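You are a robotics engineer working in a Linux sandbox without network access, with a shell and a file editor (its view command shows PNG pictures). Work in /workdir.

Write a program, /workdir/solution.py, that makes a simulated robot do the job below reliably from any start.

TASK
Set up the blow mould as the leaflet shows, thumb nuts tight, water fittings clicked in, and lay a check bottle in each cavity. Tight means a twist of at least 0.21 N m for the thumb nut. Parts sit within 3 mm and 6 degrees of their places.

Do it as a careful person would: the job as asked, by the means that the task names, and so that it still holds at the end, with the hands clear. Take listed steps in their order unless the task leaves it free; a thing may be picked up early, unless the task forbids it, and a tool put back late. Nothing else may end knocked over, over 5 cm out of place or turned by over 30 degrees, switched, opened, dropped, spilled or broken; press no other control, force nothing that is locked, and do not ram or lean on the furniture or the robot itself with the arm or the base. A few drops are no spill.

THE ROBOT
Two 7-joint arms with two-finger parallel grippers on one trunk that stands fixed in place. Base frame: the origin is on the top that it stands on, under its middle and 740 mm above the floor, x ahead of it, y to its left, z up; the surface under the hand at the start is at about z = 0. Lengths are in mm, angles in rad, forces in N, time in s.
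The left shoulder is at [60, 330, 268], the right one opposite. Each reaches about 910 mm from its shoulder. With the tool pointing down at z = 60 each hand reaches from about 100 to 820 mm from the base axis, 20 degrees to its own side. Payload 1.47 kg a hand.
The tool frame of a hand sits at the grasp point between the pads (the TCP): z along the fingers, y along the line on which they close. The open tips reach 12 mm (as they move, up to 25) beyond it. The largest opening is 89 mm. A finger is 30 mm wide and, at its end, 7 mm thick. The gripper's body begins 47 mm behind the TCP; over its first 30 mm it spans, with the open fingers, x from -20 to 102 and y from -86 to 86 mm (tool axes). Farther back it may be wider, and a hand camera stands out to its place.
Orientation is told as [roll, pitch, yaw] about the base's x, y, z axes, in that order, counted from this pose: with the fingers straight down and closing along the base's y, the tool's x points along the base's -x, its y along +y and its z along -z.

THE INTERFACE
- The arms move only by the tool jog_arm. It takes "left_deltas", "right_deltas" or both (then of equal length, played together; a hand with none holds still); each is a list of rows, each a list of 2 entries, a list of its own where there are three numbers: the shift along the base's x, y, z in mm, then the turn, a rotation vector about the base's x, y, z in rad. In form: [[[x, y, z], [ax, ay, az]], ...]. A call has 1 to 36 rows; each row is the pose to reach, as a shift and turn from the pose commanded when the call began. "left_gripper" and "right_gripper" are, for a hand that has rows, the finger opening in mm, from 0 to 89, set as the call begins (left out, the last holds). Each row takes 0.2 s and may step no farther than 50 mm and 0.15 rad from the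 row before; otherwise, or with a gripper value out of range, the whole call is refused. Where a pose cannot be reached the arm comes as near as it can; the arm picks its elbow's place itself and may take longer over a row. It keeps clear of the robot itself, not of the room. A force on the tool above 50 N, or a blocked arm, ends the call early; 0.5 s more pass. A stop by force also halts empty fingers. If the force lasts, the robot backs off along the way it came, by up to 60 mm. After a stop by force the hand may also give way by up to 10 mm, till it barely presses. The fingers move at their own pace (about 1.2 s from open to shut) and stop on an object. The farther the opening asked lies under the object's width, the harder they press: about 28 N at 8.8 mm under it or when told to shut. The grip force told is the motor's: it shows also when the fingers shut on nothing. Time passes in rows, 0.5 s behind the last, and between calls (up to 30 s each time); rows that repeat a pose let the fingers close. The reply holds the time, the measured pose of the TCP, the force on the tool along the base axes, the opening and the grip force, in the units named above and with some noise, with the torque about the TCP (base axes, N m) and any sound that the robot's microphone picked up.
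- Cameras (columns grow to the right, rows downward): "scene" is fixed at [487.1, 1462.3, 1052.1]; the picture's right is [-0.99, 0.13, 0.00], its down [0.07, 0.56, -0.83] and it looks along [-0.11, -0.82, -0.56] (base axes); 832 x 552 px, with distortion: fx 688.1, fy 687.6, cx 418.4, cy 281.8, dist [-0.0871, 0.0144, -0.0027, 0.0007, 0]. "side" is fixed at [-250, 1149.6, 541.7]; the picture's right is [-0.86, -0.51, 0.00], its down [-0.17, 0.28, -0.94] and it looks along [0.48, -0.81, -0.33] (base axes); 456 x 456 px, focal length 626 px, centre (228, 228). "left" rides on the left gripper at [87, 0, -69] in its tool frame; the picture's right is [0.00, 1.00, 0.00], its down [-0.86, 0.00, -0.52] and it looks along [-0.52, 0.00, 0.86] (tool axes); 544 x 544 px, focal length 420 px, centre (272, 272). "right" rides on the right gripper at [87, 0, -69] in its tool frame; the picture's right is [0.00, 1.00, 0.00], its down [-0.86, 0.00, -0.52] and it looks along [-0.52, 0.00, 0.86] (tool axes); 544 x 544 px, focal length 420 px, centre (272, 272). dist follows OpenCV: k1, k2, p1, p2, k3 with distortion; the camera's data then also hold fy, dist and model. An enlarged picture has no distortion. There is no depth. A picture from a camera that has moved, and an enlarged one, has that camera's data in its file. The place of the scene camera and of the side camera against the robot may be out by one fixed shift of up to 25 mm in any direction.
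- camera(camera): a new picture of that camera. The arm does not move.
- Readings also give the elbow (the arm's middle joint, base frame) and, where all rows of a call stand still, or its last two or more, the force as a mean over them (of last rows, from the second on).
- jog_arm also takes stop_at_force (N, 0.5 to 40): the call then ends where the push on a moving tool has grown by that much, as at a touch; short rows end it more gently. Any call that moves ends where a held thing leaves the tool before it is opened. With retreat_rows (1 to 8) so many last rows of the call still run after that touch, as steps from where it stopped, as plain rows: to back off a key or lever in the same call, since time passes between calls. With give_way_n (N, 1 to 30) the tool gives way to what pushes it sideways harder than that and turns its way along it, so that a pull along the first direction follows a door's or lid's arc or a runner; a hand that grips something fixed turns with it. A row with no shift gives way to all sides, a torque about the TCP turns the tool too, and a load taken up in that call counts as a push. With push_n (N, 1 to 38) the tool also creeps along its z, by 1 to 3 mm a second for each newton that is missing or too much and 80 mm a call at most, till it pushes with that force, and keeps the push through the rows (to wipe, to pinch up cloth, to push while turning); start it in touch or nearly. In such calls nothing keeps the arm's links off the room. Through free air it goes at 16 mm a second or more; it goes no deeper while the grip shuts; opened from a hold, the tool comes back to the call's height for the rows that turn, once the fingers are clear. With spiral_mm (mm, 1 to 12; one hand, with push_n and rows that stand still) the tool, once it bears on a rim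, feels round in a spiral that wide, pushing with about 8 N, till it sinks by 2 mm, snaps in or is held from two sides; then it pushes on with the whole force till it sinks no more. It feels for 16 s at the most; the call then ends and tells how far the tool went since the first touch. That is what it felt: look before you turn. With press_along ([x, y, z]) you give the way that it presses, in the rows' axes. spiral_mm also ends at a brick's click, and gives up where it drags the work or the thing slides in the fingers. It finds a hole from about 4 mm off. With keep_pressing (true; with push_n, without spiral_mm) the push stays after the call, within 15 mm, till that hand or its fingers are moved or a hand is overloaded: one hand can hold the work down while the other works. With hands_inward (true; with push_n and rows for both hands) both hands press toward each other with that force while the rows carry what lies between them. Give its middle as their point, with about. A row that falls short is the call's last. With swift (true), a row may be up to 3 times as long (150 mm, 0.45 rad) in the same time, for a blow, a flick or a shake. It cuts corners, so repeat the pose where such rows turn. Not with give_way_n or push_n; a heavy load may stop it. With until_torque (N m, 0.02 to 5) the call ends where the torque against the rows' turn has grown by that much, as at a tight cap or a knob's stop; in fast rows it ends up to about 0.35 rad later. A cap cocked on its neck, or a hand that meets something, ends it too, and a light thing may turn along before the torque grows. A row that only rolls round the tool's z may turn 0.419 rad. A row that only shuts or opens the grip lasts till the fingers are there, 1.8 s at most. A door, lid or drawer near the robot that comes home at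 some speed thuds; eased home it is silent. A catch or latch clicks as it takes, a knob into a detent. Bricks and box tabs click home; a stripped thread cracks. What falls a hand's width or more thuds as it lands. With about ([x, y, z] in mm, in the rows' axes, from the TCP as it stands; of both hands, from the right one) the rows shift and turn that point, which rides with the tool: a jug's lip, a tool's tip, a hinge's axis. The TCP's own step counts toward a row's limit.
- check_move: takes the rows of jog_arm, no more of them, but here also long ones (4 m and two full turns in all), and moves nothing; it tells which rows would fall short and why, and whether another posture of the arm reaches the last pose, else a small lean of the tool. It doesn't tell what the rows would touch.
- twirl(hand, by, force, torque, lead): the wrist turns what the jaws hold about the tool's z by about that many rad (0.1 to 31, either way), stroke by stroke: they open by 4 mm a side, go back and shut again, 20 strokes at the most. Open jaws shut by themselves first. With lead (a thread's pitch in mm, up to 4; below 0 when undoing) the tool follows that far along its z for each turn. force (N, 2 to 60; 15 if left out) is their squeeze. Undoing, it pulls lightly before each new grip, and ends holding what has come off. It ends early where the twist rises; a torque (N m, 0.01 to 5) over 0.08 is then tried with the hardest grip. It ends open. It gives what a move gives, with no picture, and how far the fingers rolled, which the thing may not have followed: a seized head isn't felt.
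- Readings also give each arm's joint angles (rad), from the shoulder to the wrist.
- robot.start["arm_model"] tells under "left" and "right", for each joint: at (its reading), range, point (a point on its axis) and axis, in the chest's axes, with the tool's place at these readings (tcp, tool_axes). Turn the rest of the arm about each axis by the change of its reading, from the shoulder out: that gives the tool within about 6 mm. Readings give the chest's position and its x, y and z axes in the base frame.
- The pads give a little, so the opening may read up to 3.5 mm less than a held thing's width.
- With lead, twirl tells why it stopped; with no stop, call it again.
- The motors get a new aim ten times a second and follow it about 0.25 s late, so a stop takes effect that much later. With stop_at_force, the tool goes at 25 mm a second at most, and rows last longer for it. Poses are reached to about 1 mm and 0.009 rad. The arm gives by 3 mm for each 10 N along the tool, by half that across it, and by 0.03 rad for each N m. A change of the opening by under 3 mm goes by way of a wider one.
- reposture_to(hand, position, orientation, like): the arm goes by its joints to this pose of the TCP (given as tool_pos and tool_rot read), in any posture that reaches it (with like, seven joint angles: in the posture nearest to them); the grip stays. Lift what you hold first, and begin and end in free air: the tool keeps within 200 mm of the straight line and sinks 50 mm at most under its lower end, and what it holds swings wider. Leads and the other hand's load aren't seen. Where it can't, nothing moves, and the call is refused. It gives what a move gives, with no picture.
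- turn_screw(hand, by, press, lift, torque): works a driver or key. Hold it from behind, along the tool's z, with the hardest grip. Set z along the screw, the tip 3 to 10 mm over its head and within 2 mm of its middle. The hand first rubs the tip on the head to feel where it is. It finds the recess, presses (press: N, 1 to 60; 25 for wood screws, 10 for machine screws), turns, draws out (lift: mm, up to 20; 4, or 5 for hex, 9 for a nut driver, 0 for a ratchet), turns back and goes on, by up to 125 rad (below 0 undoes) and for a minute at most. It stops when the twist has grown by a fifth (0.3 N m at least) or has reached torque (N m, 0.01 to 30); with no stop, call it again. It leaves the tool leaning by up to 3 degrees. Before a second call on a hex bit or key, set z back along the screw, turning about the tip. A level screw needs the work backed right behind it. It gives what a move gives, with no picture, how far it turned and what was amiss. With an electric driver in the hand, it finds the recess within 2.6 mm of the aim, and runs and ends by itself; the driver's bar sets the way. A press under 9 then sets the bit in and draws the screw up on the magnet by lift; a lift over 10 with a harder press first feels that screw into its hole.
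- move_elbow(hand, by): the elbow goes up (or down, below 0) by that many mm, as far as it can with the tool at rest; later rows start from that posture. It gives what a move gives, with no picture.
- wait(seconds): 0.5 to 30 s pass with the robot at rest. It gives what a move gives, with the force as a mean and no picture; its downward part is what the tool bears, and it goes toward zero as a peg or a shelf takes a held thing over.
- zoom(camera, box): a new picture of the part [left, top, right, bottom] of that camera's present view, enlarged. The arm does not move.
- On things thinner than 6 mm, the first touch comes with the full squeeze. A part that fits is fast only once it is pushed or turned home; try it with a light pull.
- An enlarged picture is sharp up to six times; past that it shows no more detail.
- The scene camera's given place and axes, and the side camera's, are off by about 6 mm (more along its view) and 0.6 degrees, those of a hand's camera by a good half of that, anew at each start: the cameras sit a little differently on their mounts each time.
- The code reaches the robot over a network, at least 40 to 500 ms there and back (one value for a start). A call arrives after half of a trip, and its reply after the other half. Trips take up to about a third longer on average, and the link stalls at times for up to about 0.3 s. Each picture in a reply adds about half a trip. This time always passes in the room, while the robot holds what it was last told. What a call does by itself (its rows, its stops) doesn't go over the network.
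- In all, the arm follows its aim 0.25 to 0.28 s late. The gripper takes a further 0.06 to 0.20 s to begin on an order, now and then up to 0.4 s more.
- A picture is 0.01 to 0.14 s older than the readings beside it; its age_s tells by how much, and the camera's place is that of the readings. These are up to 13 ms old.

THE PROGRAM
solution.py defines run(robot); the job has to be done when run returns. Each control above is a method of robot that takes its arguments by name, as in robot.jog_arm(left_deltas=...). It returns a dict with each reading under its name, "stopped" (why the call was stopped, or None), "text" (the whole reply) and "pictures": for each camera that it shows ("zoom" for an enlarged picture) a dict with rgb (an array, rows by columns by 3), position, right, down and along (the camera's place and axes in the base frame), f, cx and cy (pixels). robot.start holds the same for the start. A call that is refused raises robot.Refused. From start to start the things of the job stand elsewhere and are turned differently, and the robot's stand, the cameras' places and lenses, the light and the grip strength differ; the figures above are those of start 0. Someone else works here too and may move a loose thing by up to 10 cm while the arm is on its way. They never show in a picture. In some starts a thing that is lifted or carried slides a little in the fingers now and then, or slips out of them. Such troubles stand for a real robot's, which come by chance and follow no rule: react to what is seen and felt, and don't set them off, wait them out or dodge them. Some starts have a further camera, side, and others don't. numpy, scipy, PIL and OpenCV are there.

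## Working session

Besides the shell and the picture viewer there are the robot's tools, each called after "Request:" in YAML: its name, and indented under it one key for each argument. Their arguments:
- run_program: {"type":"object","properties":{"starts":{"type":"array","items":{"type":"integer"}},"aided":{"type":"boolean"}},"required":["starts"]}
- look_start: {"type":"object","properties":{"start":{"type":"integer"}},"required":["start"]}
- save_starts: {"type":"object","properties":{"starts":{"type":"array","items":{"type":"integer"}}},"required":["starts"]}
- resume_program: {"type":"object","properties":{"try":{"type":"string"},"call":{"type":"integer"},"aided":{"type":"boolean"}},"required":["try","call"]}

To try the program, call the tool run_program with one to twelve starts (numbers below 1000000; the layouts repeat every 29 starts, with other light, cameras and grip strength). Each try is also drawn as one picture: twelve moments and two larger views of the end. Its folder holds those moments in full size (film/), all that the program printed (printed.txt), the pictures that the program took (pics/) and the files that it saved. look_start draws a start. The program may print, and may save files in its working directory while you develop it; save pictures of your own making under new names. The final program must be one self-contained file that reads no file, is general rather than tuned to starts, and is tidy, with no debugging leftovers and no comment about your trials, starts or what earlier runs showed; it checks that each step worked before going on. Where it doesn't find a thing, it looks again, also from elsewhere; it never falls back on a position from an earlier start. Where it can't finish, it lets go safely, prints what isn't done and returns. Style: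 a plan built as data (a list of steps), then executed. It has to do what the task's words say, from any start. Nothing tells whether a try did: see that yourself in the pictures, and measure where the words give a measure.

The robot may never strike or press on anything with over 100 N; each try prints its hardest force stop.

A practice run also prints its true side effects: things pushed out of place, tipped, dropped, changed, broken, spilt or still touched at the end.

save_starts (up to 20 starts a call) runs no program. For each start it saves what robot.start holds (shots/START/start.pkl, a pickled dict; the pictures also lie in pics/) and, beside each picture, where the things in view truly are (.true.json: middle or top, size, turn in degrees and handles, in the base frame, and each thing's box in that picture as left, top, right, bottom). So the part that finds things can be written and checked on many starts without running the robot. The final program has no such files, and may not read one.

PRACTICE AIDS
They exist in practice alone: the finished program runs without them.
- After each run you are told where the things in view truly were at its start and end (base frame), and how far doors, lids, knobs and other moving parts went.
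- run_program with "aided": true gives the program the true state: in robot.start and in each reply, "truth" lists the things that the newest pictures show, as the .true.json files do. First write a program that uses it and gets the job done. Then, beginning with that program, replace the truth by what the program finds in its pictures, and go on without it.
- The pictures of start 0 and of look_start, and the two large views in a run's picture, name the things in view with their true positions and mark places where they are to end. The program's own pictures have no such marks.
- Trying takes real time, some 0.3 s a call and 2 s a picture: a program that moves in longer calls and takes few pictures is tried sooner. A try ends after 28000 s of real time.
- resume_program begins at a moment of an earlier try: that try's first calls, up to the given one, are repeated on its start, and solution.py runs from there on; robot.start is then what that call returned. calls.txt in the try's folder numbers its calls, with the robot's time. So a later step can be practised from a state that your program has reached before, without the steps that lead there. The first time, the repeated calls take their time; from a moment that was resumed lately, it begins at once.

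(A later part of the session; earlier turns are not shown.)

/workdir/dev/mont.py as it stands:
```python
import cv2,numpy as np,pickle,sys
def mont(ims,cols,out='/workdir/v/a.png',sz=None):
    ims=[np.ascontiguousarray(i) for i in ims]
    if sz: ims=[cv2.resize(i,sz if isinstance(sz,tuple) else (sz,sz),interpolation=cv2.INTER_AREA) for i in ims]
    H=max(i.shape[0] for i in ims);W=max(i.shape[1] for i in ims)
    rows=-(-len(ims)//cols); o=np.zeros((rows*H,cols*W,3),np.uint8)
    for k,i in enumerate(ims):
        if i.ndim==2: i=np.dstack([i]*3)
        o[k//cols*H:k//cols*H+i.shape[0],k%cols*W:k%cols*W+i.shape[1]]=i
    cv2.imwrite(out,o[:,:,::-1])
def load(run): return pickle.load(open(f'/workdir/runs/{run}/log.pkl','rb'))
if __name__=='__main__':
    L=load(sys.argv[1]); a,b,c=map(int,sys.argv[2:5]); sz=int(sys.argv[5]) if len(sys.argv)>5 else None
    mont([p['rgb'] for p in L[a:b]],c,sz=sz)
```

Request:
run_program:
  starts: [50,51,52,53,54,55,56,57]
  aided: true

```text
start 50: the program ran to its end; ended at 10 s after 12 calls; force stops 0; side effects: none; picture: runs/010_start50/film.png
truly, at the start (base frame, mm): base insert middle [520.0, 424.0, 19.0], turned 150.0 degrees; base insert middle [301.0, 291.0, 19.0], turned -160.0 degrees; body insert middle [91.0, 86.0, 19.0], turned -98.0 degrees; body insert middle [219.0, 289.0, 19.0], turned 92.0 degrees; neck insert middle [407.0, 315.0, 19.0], turned 119.0 degrees; neck insert middle [265.0, 464.0, 19.0], turned -118.0 degrees; clamp bar middle [453.0, 110.0, 16.0], turned -90.0 degrees; guide pin middle [61.0, -188.0, 28.0], turned 79.0 degrees; guide bush middle [427.0, -409.0, 18.0], turned 13.0 degrees; check bottle middle [383.0, -221.0, 42.0], turned -90.0 degrees;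 clamp bar middle [517.0, 110.0, 16.0], turned -90.0 degrees; guide pin middle [232.0, -432.0, 28.0], turned -111.0 degrees; guide bush middle [414.0, -108.0, 18.0], turned -107.0 degrees; check bottle middle [383.0, -301.0, 42.0], turned -90.0 degrees; thumb nut middle [457.0, -154.0, 7.0], turned 101.0 degrees; blue water fitting middle [414.0, -46.0, 18.0], turned -73.0 degrees
truly, at the end (base frame, mm): base insert middle [520.0, 424.0, 19.0], turned 150.0 degrees; base insert middle [301.0, 291.0, 19.0], turned -160.0 degrees; body insert middle [91.0, 86.0, 19.0], turned -98.0 degrees; body insert middle [219.0, 289.0, 19.0], turned 92.0 degrees; neck insert middle [407.0, 315.0, 19.0], turned 119.0 degrees; neck insert middle [265.0, 464.0, 19.0], turned -118.0 degrees; clamp bar middle [453.0, 110.0, 16.0], turned -90.0 degrees; guide bush middle [427.0, -409.0, 18.0], turned 13.0 degrees; check bottle middle [383.0, -221.0, 42.0], turned -90.0 degrees; clamp bar middle [517.0, 110.0, 16.0], turned -90.0 degrees; guide pin middle [232.0, -432.0, 28.0], turned -111.0 degrees; guide bush middle [414.0, -108.0, 18.0], turned -107.0 degrees; check bottle middle [383.0, -301.0, 42.0], turned -90.0 degrees; thumb nut middle [457.0, -154.0, 7.0], turned 101.0 degrees; blue water fitting middle [414.0, -46.0, 18.0], turned -73.0 degrees; thumb nut middle [179.0, -339.0, 12.0], turned 168.0 degrees

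start 51: the program ran to its end; ended at 14 s after 12 calls; force stops 0; side effects: none; picture: runs/010_start51/film.png
truly, at the start (base frame, mm): base insert middle [424.0, 348.0, 19.0], turned 87.0 degrees; base insert middle [270.0, 337.0, 19.0], turned 99.0 degrees; body insert middle [200.0, 423.0, 19.0], turned -132.0 degrees; body insert middle [509.0, 467.0, 19.0], turned -72.0 degrees; neck insert middle [300.0, 420.0, 19.0], turned 174.0 degrees; neck insert middle [529.0, 353.0, 19.0], turned -95.0 degrees; clamp bar middle [453.0, 110.0, 16.0], turned -90.0 degrees; guide bush middle [353.0, -414.0, 18.0], turned -170.0 degrees; check bottle middle [383.0, -221.0, 42.0], turned -90.0 degrees; clamp bar middle [517.0, 110.0, 16.0], turned -90.0 degrees; guide pin middle [522.0, -95.0, 28.0], turned -127.0 degrees; guide bush middle [176.0, -430.0, 18.0], turned -13.0 degrees; check bottle middle [383.0, -301.0, 42.0], turned -90.0 degrees; thumb nut middle [218.0, -397.0, 7.0], turned 75.0 degrees; blue water fitting middle [418.0, -97.0, 18.0], turned -57.0 degrees; thumb nut middle [379.0, -144.0, 12.0], turned -144.0 degrees
truly, at the end (base frame, mm): base insert middle [424.0, 348.0, 19.0], turned 87.0 degrees; base insert middle [270.0, 337.0, 19.0], turned 99.0 degrees; body insert middle [200.0, 423.0, 19.0], turned -132.0 degrees; body insert middle [509.0, 467.0, 19.0], turned -72.0 degrees; neck insert middle [300.0, 420.0, 19.0], turned 174.0 degrees; neck insert middle [529.0, 353.0, 19.0], turned -95.0 degrees; clamp bar middle [453.0, 110.0, 16.0], turned -90.0 degrees; guide pin middle [118.0, -225.0, 28.0], turned 171.0 degrees; guide bush middle [353.0, -414.0, 18.0], turned -170.0 degrees; check bottle middle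 [383.0, -221.0, 42.0], turned -90.0 degrees; clamp bar middle [517.0, 110.0, 16.0], turned -90.0 degrees; guide pin middle [522.0, -95.0, 28.0], turned -127.0 degrees; guide bush middle [176.0, -430.0, 18.0], turned -13.0 degrees; check bottle middle [383.0, -301.0, 42.0], turned -90.0 degrees; thumb nut middle [218.0, -397.0, 7.0], turned 75.0 degrees; blue water fitting middle [418.0, -97.0, 18.0], turned -57.0 degrees

start 52: the program ran to its end; ended at 9 s after 12 calls; force stops 0; side effects: none; picture: runs/010_start52/film.png
truly, at the start (base frame, mm): base insert middle [153.0, 208.0, 19.0], turned -70.0 degrees; base insert middle [171.0, -183.0, 19.0], turned -100.0 degrees; body insert middle [116.0, 16.0, 19.0], turned -158.0 degrees; body insert middle [331.0, 215.0, 19.0], turned 102.0 degrees; neck insert middle [220.0, 105.0, 19.0], turned -26.0 degrees; neck insert middle [425.0, 88.0, 19.0], turned -162.0 degrees; clamp bar middle [454.0, -80.0, 16.0], turned -95.0 degrees; guide pin middle [489.0, -220.0, 28.0], turned 70.0 degrees; guide bush middle [490.0, -349.0, 18.0], turned 76.0 degrees; check bottle middle [383.0, -421.0, 42.0], turned -90.0 degrees; clamp bar middle [518.0, -85.0, 16.0], turned -95.0 degrees; guide pin middle [296.0, -621.0, 28.0], turned 68.0 degrees; guide bush middle [112.0, -211.0, 18.0], turned -91.0 degrees; check bottle middle [383.0, -501.0, 42.0], turned -90.0 degrees; thumb nut middle [214.0, -426.0, 25.0], turned -119.0 degrees; blue water fitting middle [154.0, -288.0, 18.0], turned 84.0 degrees
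truly, at the end (base frame, mm): base insert middle [153.0, 208.0, 19.0], turned -70.0 degrees; base insert middle [171.0, -183.0, 19.0], turned -100.0 degrees; body insert middle [116.0, 16.0, 19.0], turned -158.0 degrees; body insert middle [331.0, 215.0, 19.0], turned 102.0 degrees; neck insert middle [220.0, 105.0, 19.0], turned -26.0 degrees; neck insert middle [425.0, 88.0, 19.0], turned -162.0 degrees; clamp bar middle [454.0, -80.0, 16.0], turned -95.0 degrees; guide pin middle [489.0, -220.0, 28.0], turned 70.0 degrees; guide bush middle [490.0, -349.0, 18.0], turned 76.0 degrees; check bottle middle [383.0, -421.0, 42.0], turned -90.0 degrees; clamp bar middle [518.0, -85.0, 16.0], turned -95.0 degrees; guide pin middle [296.0, -621.0, 28.0], turned 68.0 degrees; guide bush middle [112.0, -211.0, 18.0], turned -91.0 degrees; check bottle middle [383.0, -501.0, 42.0], turned -90.0 degrees; thumb nut middle [214.0, -426.0, 25.0], turned -119.0 degrees; blue water fitting middle [154.0, -288.0, 18.0], turned 84.0 degrees

start 53: the program ran to its end; ended at 12 s after 12 calls; force stops 0; side effects: none; picture: runs/010_start53/film.png
truly, at the start (base frame, mm): base insert middle [180.0, 492.0, 19.0], turned 41.0 degrees; base insert middle [200.0, 690.0, 19.0], turned -13.0 degrees; body insert middle [489.0, 553.0, 19.0], turned -37.0 degrees; body insert middle [325.0, 635.0, 19.0], turned -154.0 degrees; neck insert middle [275.0, 494.0, 19.0], turned -34.0 degrees; neck insert middle [491.0, 455.0, 19.0], turned 29.0 degrees; clamp bar middle [448.0, 294.0, 16.0], turned -90.0 degrees; guide pin middle [177.0, -232.0, 28.0], turned 146.0 degrees; guide bush middle [193.0, 183.0, 18.0], turned -35.0 degrees; check bottle middle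 [383.0, -21.0, 42.0], turned -90.0 degrees; clamp bar middle [512.0, 294.0, 16.0], turned -90.0 degrees; guide pin middle [218.0, 83.0, 28.0], turned 155.0 degrees; guide bush middle [405.0, -223.0, 18.0], turned -155.0 degrees; check bottle middle [383.0, -101.0, 42.0], turned -90.0 degrees; thumb nut middle [161.0, -131.0, 7.0], turned -16.0 degrees; blue water fitting middle [406.0, 65.0, 18.0], turned 122.0 degrees
truly, at the end (base frame, mm): base insert middle [180.0, 492.0, 19.0], turned 41.0 degrees; base insert middle [200.0, 690.0, 19.0], turned -13.0 degrees; body insert middle [489.0, 553.0, 19.0], turned -37.0 degrees; body insert middle [325.0, 635.0, 19.0], turned -154.0 degrees; neck insert middle [275.0, 494.0, 19.0], turned -34.0 degrees; neck insert middle [491.0, 455.0, 19.0], turned 29.0 degrees; clamp bar middle [448.0, 294.0, 16.0], turned -90.0 degrees; guide pin middle [177.0, -232.0, 28.0], turned 146.0 degrees; guide bush middle [193.0, 183.0, 18.0], turned -35.0 degrees; check bottle middle [383.0, -21.0, 42.0], turned -90.0 degrees; clamp bar middle [512.0, 294.0, 16.0], turned -90.0 degrees; guide pin middle [218.0, 83.0, 28.0], turned 155.0 degrees; guide bush middle [405.0, -223.0, 18.0], turned -155.0 degrees; check bottle middle [383.0, -101.0, 42.0], turned -90.0 degrees; thumb nut middle [161.0, -131.0, 7.0], turned -16.0 degrees; blue water fitting middle [406.0, 65.0, 18.0], turned 122.0 degrees

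start 54: the program ran to its end; ended at 12 s after 12 calls; force stops 0; side effects: none; picture: runs/010_start54/film.png
truly, at the start (base frame, mm): base insert middle [128.0, 229.0, 19.0], turned -76.0 degrees; base insert middle [455.0, 352.0, 19.0], turned -10.0 degrees; body insert middle [144.0, 73.0, 19.0], turned 148.0 degrees; body insert middle [277.0, 189.0, 19.0], turned 50.0 degrees; neck insert middle [328.0, 302.0, 19.0], turned 41.0 degrees; neck insert middle [403.0, 205.0, 19.0], turned 121.0 degrees; clamp bar middle [453.0, 10.0, 16.0], turned -90.0 degrees; guide pin middle [242.0, -546.0, 28.0], turned 116.0 degrees; guide bush middle [248.0, -504.0, 18.0], turned 115.0 degrees; check bottle middle [383.0, -321.0, 42.0], turned -90.0 degrees; clamp bar middle [517.0, 10.0, 16.0], turned -90.0 degrees; guide pin middle [487.0, -127.0, 28.0], turned 100.0 degrees; guide bush middle [441.0, -506.0, 18.0], turned -103.0 degrees; check bottle middle [383.0, -401.0, 42.0], turned -90.0 degrees; thumb nut middle [175.0, -149.0, 7.0], turned -26.0 degrees; blue water fitting middle [161.0, -366.0, 9.0], turned -100.0 degrees
truly, at the end (base frame, mm): base insert middle [128.0, 229.0, 19.0], turned -76.0 degrees; base insert middle [455.0, 352.0, 19.0], turned -10.0 degrees; body insert middle [144.0, 73.0, 19.0], turned 148.0 degrees; body insert middle [277.0, 189.0, 19.0], turned 50.0 degrees; neck insert middle [328.0, 302.0, 19.0], turned 41.0 degrees; neck insert middle [403.0, 205.0, 19.0], turned 121.0 degrees; clamp bar middle [453.0, 10.0, 16.0], turned -90.0 degrees; guide pin middle [242.0, -546.0, 28.0], turned 116.0 degrees; guide bush middle [248.0, -504.0, 18.0], turned 115.0 degrees; check bottle middle [383.0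, -321.0, 42.0], turned -90.0 degrees; clamp bar middle [517.0, 10.0, 16.0], turned -90.0 degrees; guide pin middle [487.0, -127.0, 28.0], turned 100.0 degrees; guide bush middle [441.0, -506.0, 18.0], turned -103.0 degrees; check bottle middle [383.0, -401.0, 42.0], turned -90.0 degrees; thumb nut middle [175.0, -149.0, 7.0], turned -26.0 degrees; blue water fitting middle [161.0, -366.0, 9.0], turned -100.0 degrees

start 55: the program ran to its end; ended at 17 s after 12 calls; force stops 0; side effects: none; picture: runs/010_start55/film.png
truly, at the start (base frame, mm): base insert middle [133.0, 207.0, 19.0], turned -50.0 degrees; base insert middle [359.0, 333.0, 19.0], turned 38.0 degrees; body insert middle [338.0, 185.0, 19.0], turned -27.0 degrees; body insert middle [589.0, 270.0, 19.0], turned 157.0 degrees; neck insert middle [439.0, 196.0, 19.0], turned 123.0 degrees; neck insert middle [107.0, 4.0, 19.0], turned -88.0 degrees; clamp bar middle [455.0, -4.0, 16.0], turned -90.0 degrees; guide pin middle [526.0, -144.0, 28.0], turned 77.0 degrees; guide bush middle [95.0, -131.0, 18.0], turned 110.0 degrees; check bottle middle [383.0, -321.0, 42.0], turned -90.0 degrees; clamp bar middle [519.0, -4.0, 16.0], turned -90.0 degrees; guide pin middle [344.0, -550.0, 28.0], turned -179.0 degrees; guide bush middle [123.0, -233.0, 18.0], turned 107.0 degrees; check bottle middle [383.0, -401.0, 42.0], turned -90.0 degrees; thumb nut middle [158.0, -409.0, 7.0], turned 53.0 degrees; blue water fitting middle [55.0, -419.0, 18.0], turned 163.0 degrees
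truly, at the end (base frame, mm): base insert middle [133.0, 207.0, 19.0], turned -50.0 degrees; base insert middle [359.0, 333.0, 19.0], turned 38.0 degrees; body insert middle [338.0, 185.0, 19.0], turned -27.0 degrees; body insert middle [589.0, 270.0, 19.0], turned 157.0 degrees; neck insert middle [439.0, 196.0, 19.0], turned 123.0 degrees; neck insert middle [107.0, 4.0, 19.0], turned -88.0 degrees; clamp bar middle [455.0, -4.0, 16.0], turned -90.0 degrees; guide pin middle [526.0, -144.0, 28.0], turned 77.0 degrees; guide bush middle [95.0, -131.0, 18.0], turned 110.0 degrees; check bottle middle [383.0, -321.0, 42.0], turned -90.0 degrees; clamp bar middle [519.0, -4.0, 16.0], turned -90.0 degrees; guide pin middle [344.0, -550.0, 28.0], turned -179.0 degrees; guide bush middle [123.0, -233.0, 18.0], turned 107.0 degrees; check bottle middle [383.0, -401.0, 42.0], turned -90.0 degrees; thumb nut middle [158.0, -409.0, 7.0], turned 53.0 degrees; blue water fitting middle [55.0, -419.0, 18.0], turned 163.0 degrees

start 56: the program ran to its end; ended at 13 s after 12 calls; force stops 0; side effects: none; picture: runs/010_start56/film.png
truly, at the start (base frame, mm): base insert middle [165.0, 416.0, 19.0], turned -8.0 degrees; base insert middle [524.0, 419.0, 19.0], turned -175.0 degrees; body insert middle [95.0, 178.0, 19.0], turned 158.0 degrees; body insert middle [449.0, 544.0, 19.0], turned 28.0 degrees; neck insert middle [290.0, 375.0, 19.0], turned 32.0 degrees; neck insert middle [205.0, 525.0, 19.0], turned -27.0 degrees; clamp bar middle [454.0, 221.0, 16.0], turned -93.0 degrees; guide pin middle [272.0, -316.0, 28.0], turned 120.0 degrees; guide bush middle [195.0, 77.0, 18.0], turned 23.0 degrees; check bottle middle [383.0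, -121.0, 42.0], turned -90.0 degrees; clamp bar middle [518.0, 218.0, 16.0], turned -93.0 degrees; guide pin middle [48.0, -213.0, 28.0], turned 56.0 degrees; guide bush middle [89.0, 23.0, 18.0], turned -139.0 degrees; check bottle middle [383.0, -201.0, 42.0], turned -90.0 degrees; thumb nut middle [281.0, -30.0, 9.0], turned 162.0 degrees; blue water fitting middle [524.0, -145.0, 18.0], turned 33.0 degrees
truly, at the end (base frame, mm): base insert middle [165.0, 416.0, 19.0], turned -8.0 degrees; base insert middle [524.0, 419.0, 19.0], turned -175.0 degrees; body insert middle [95.0, 178.0, 19.0], turned 158.0 degrees; body insert middle [449.0, 544.0, 19.0], turned 28.0 degrees; neck insert middle [290.0, 375.0, 19.0], turned 32.0 degrees; neck insert middle [205.0, 525.0, 19.0], turned -27.0 degrees; clamp bar middle [454.0, 221.0, 16.0], turned -93.0 degrees; guide pin middle [272.0, -316.0, 28.0], turned 120.0 degrees; guide bush middle [195.0, 77.0, 18.0], turned 23.0 degrees; check bottle middle [383.0, -121.0, 42.0], turned -90.0 degrees; clamp bar middle [518.0, 218.0, 16.0], turned -93.0 degrees; guide pin middle [48.0, -213.0, 28.0], turned 56.0 degrees; guide bush middle [89.0, 23.0, 18.0], turned -139.0 degrees; check bottle middle [383.0, -201.0, 42.0], turned -90.0 degrees; thumb nut middle [281.0, -30.0, 9.0], turned 162.0 degrees; blue water fitting middle [524.0, -145.0, 18.0], turned 33.0 degrees

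start 57: the program ran to its end; ended at 11 s after 12 calls; force stops 0; side effects: none; picture: runs/010_start57/film.png
truly, at the start (base frame, mm): base insert middle [241.0, 481.0, 19.0], turned -175.0 degrees; base insert middle [361.0, 366.0, 19.0], turned 176.0 degrees; body insert middle [234.0, 333.0, 19.0], turned -42.0 degrees; body insert middle [116.0, 200.0, 19.0], turned 98.0 degrees; neck insert middle [472.0, 310.0, 19.0], turned -22.0 degrees; neck insert middle [489.0, 434.0, 19.0], turned 174.0 degrees; clamp bar middle [452.0, 152.0, 16.0], turned -90.0 degrees; guide pin middle [492.0, -103.0, 28.0], turned -156.0 degrees; guide bush middle [293.0, -357.0, 18.0], turned 30.0 degrees; check bottle middle [386.0, -163.0, 42.0], turned -92.0 degrees; clamp bar middle [516.0, 151.0, 16.0], turned -90.0 degrees; guide pin middle [516.0, -154.0, 28.0], turned 98.0 degrees; guide bush middle [94.0, -195.0, 18.0], turned 5.0 degrees; check bottle middle [383.0, -243.0, 42.0], turned -92.0 degrees; thumb nut middle [356.0, -98.0, 25.0], turned 161.0 degrees; blue water fitting middle [133.0, -166.0, 18.0], turned -66.0 degrees
truly, at the end (base frame, mm): base insert middle [241.0, 481.0, 19.0], turned -175.0 degrees; base insert middle [361.0, 366.0, 19.0], turned 176.0 degrees; body insert middle [234.0, 333.0, 19.0], turned -42.0 degrees; body insert middle [116.0, 200.0, 19.0], turned 98.0 degrees; neck insert middle [472.0, 310.0, 19.0], turned -22.0 degrees; neck insert middle [489.0, 434.0, 19.0], turned 174.0 degrees; clamp bar middle [452.0, 152.0, 16.0], turned -90.0 degrees; guide pin middle [492.0, -103.0, 28.0], turned -156.0 degrees; guide bush middle [293.0, -357.0, 18.0], turned 30.0 degrees; check bottle middle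 [386.0, -163.0, 42.0], turned -92.0 degrees; clamp bar middle [516.0, 151.0, 16.0], turned -90.0 degrees; guide pin middle [516.0, -154.0, 28.0], turned 98.0 degrees; guide bush middle [94.0, -195.0, 18.0], turned 5.0 degrees; check bottle middle [383.0, -243.0, 42.0], turned -92.0 degrees; thumb nut middle [356.0, -98.0, 25.0], turned 161.0 degrees; blue water fitting middle [133.0, -166.0, 18.0], turned -66.0 degrees
```

```bash
cd /workdir; cat > dev/ortho.py <<'E'
import numpy as np,cv2,glob,pickle,sys
sys.path.insert(0,'/workdir/dev')
from mont import *
def proj(p,X):
    d=np.asarray(X,float)-p['position']; z=d@p['along']
    return np.stack([p['cx']+p['f']*(d@p['right'])/z,p['cy']+p['f']*(d@p['down'])/z],-1)
def survey(l):
    f=[g for g in sorted(glob.glob(f'/workdir/runs/0??_start{l+29}/log.pkl'))][0]
    return pickle.load(open(f,'rb'))
E
python3 - <<'E'
import sys; sys.path.insert(0,'/workdir/dev')
from ortho import *
for k,rg in enumerate([range(0,15),range(15,29)]):
    ims=[]
    for l in rg:
        L=survey(l)
        a=L[1]['rgb'][:,40:].copy(); 
        cv2.putText(a,str(l),(5,30),0,1,(255,255,0),2)
        ims.append(a[:480,:])
    mont(ims,4,out=f'/workdir/v/s{k}.png')
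E
```

```text
(no output)
```

View /workdir/v/s0.png

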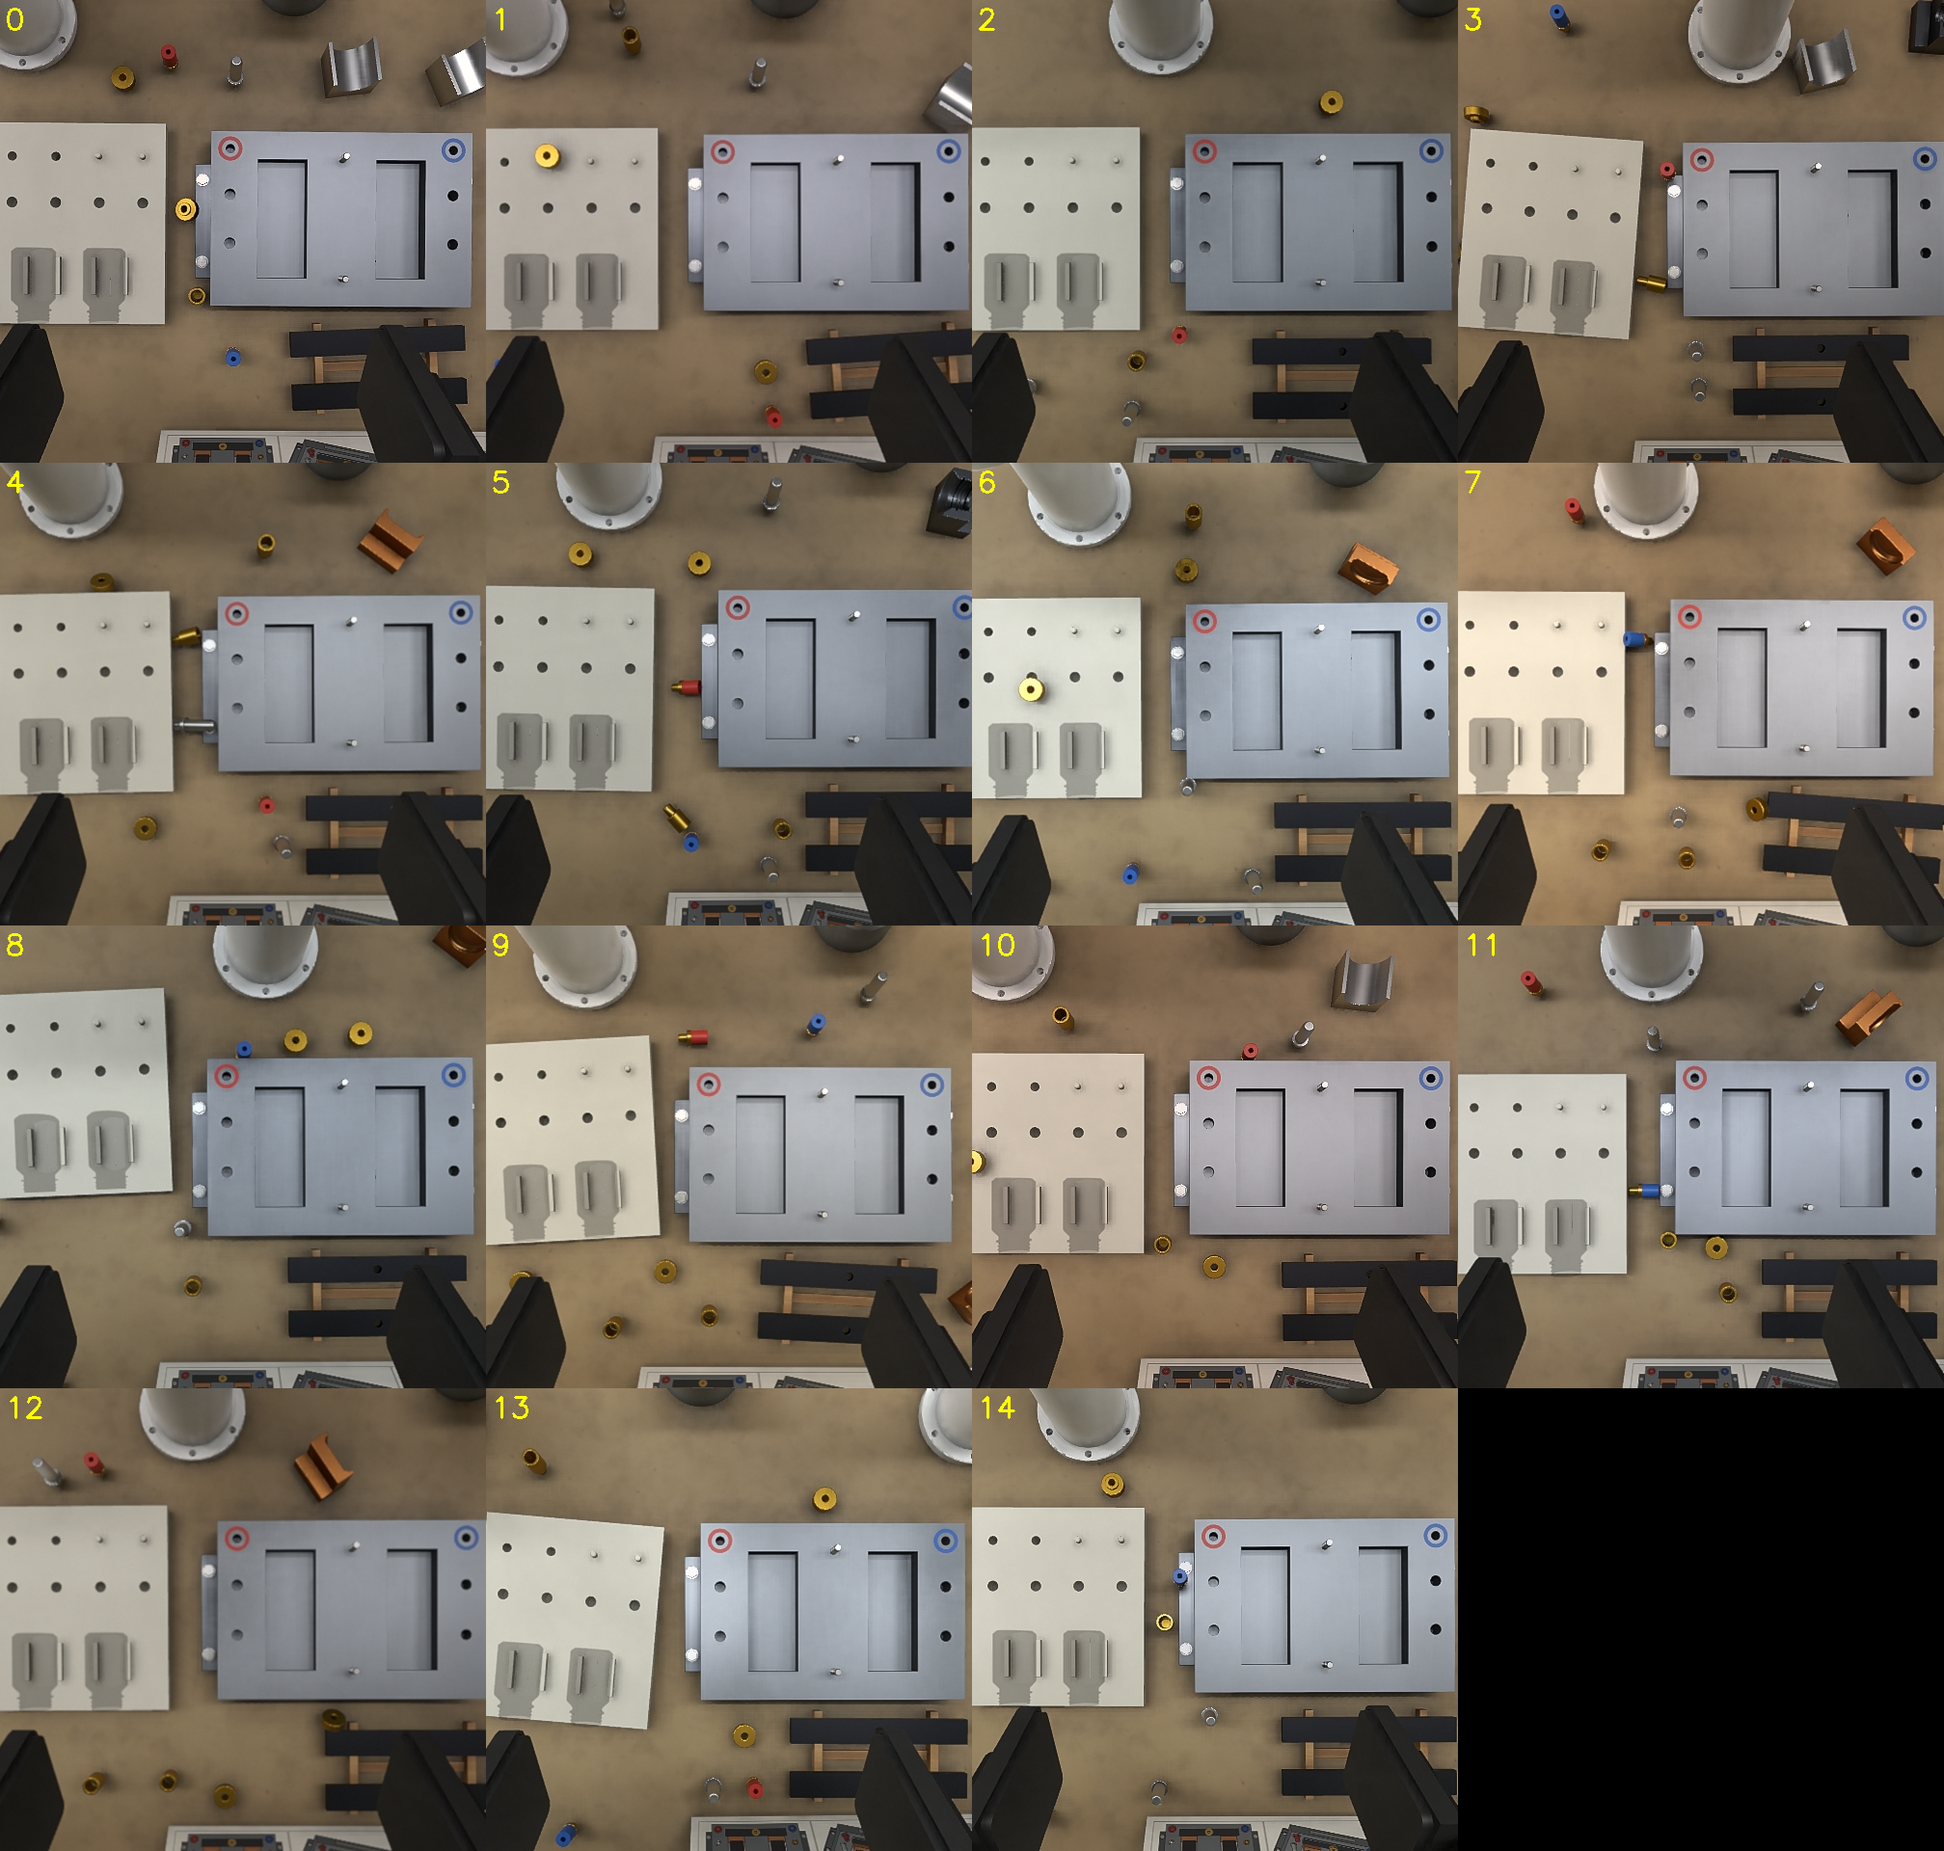

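View /workdir/v/s1.png

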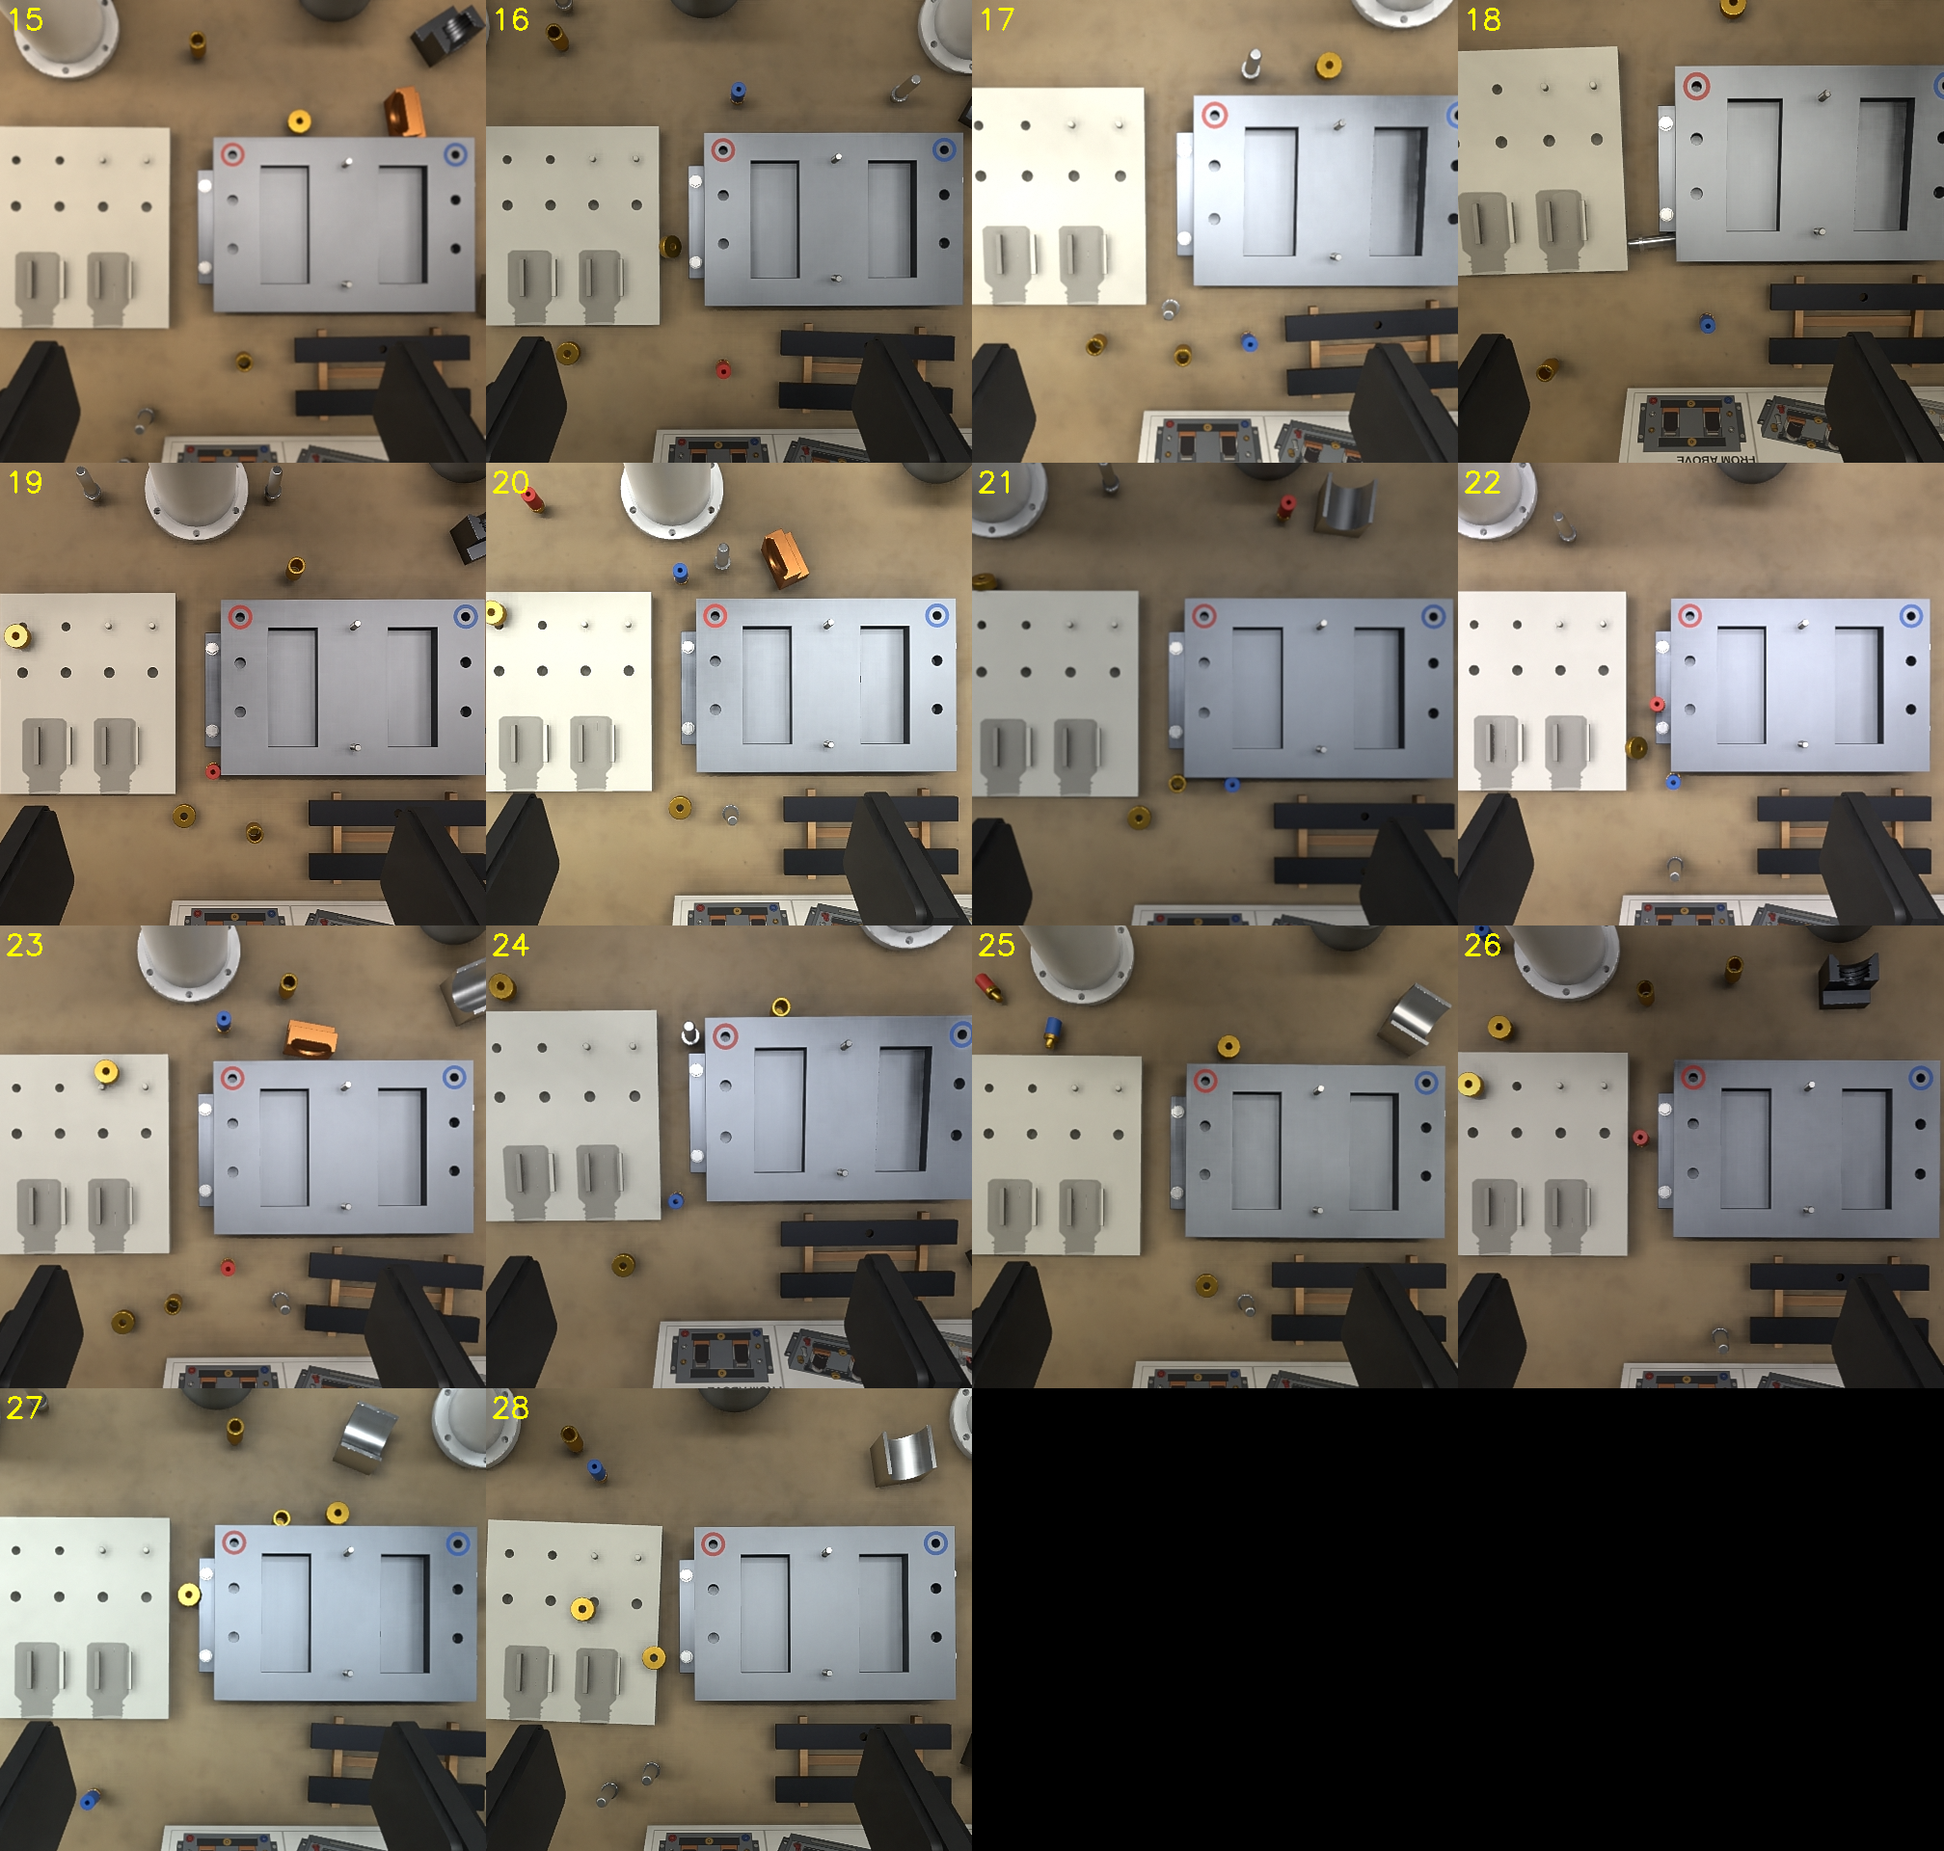

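```bash
cd /workdir
python3 - <<'E'
import sys; sys.path.insert(0,'/workdir/dev')
from ortho import *
L=load('006_start0')
def ray(p,uv):
    d=p['along']+p['right']*(uv[0]-p['cx'])/p['f']+p['down']*(uv[1]-p['cy'])/p['f']; return d/np.linalg.norm(d)
for col in 'rb':
  for h in('left','right'):
    A=np.zeros((3,3));B=np.zeros(3);rs=[]
    for p in L:
        if p['hand']!=h: continue
        im=p['rgb'].astype(float)+5
        m=((im[...,0]>1.5*im[...,1])&(im[...,0]>1.4*im[...,2])&(im[...,2]>0.8*im[...,1])) if col=='r' else (im[...,2]>1.6*im[...,0])
        cs,hi=cv2.findContours(m.astype(np.uint8),cv2.RETR_CCOMP,cv2.CHAIN_APPROX_NONE)
        for c,hh in zip(cs,hi[0] if hi is not None else []):
            if hh[3]>=0 and cv2.contourArea(c)>80:
                e=cv2.fitEllipse(c); d=ray(p,np.array(e[0])+.5); P=np.eye(3)-np.outer(d,d); A+=P;B+=P@p['position'];rs.append((P,p['position']))
    X=np.linalg.solve(A,B); print(col,h,X.round(1),[round(np.linalg.norm(P@(X-c)),1) for P,c in rs])
def orth(p,x0,x1,y0,y1,z,s=4):
    xs=np.arange(x0,x1,1/s);ys=np.arange(y0,y1,1/s)
    G=np.stack(np.broadcast_arrays(xs[:,None],ys[None,:],z),-1); uv=proj(p,G).astype(np.float32)-.5
    return cv2.remap(p['rgb'],uv[...,0],uv[...,1],cv2.INTER_CUBIC)
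o=orth(L[8],180,430,-80,300,35,4)
for x in range(180,430,10): cv2.putText(o,str(x),(0,(x-180)*4+4),0,0.35,(255,255,0)); cv2.line(o,(28,(x-180)*4),(36,(x-180)*4),(255,255,0))
for y in range(-80,300,10): cv2.putText(o,str(y),((y+80)*4-10,12),0,0.35,(255,255,0)); cv2.line(o,((y+80)*4,14),((y+80)*4,24),(255,255,0))
mont([o],1)
E
```

```text
r left [227.4 -77.6  49. ] [np.float64(2.0), np.float64(0.4), np.float64(2.1), np.float64(1.5), np.float64(0.6), np.float64(0.9)]
r right [223.6 -79.7  36.3] [np.float64(0.5), np.float64(1.2), np.float64(0.3), np.float64(1.0)]
b left [225.  177.6  46. ] [np.float64(2.3), np.float64(1.7), np.float64(0.4), np.float64(2.3), np.float64(1.3), np.float64(1.1), np.float64(3.2), np.float64(2.0)]
b right [223.3 178.5  38.1] [np.float64(0.5), np.float64(0.9), np.float64(0.4), np.float64(0.9), np.float64(0.2), np.float64(0.4), np.float64(1.0), np.float64(0.8)]
```

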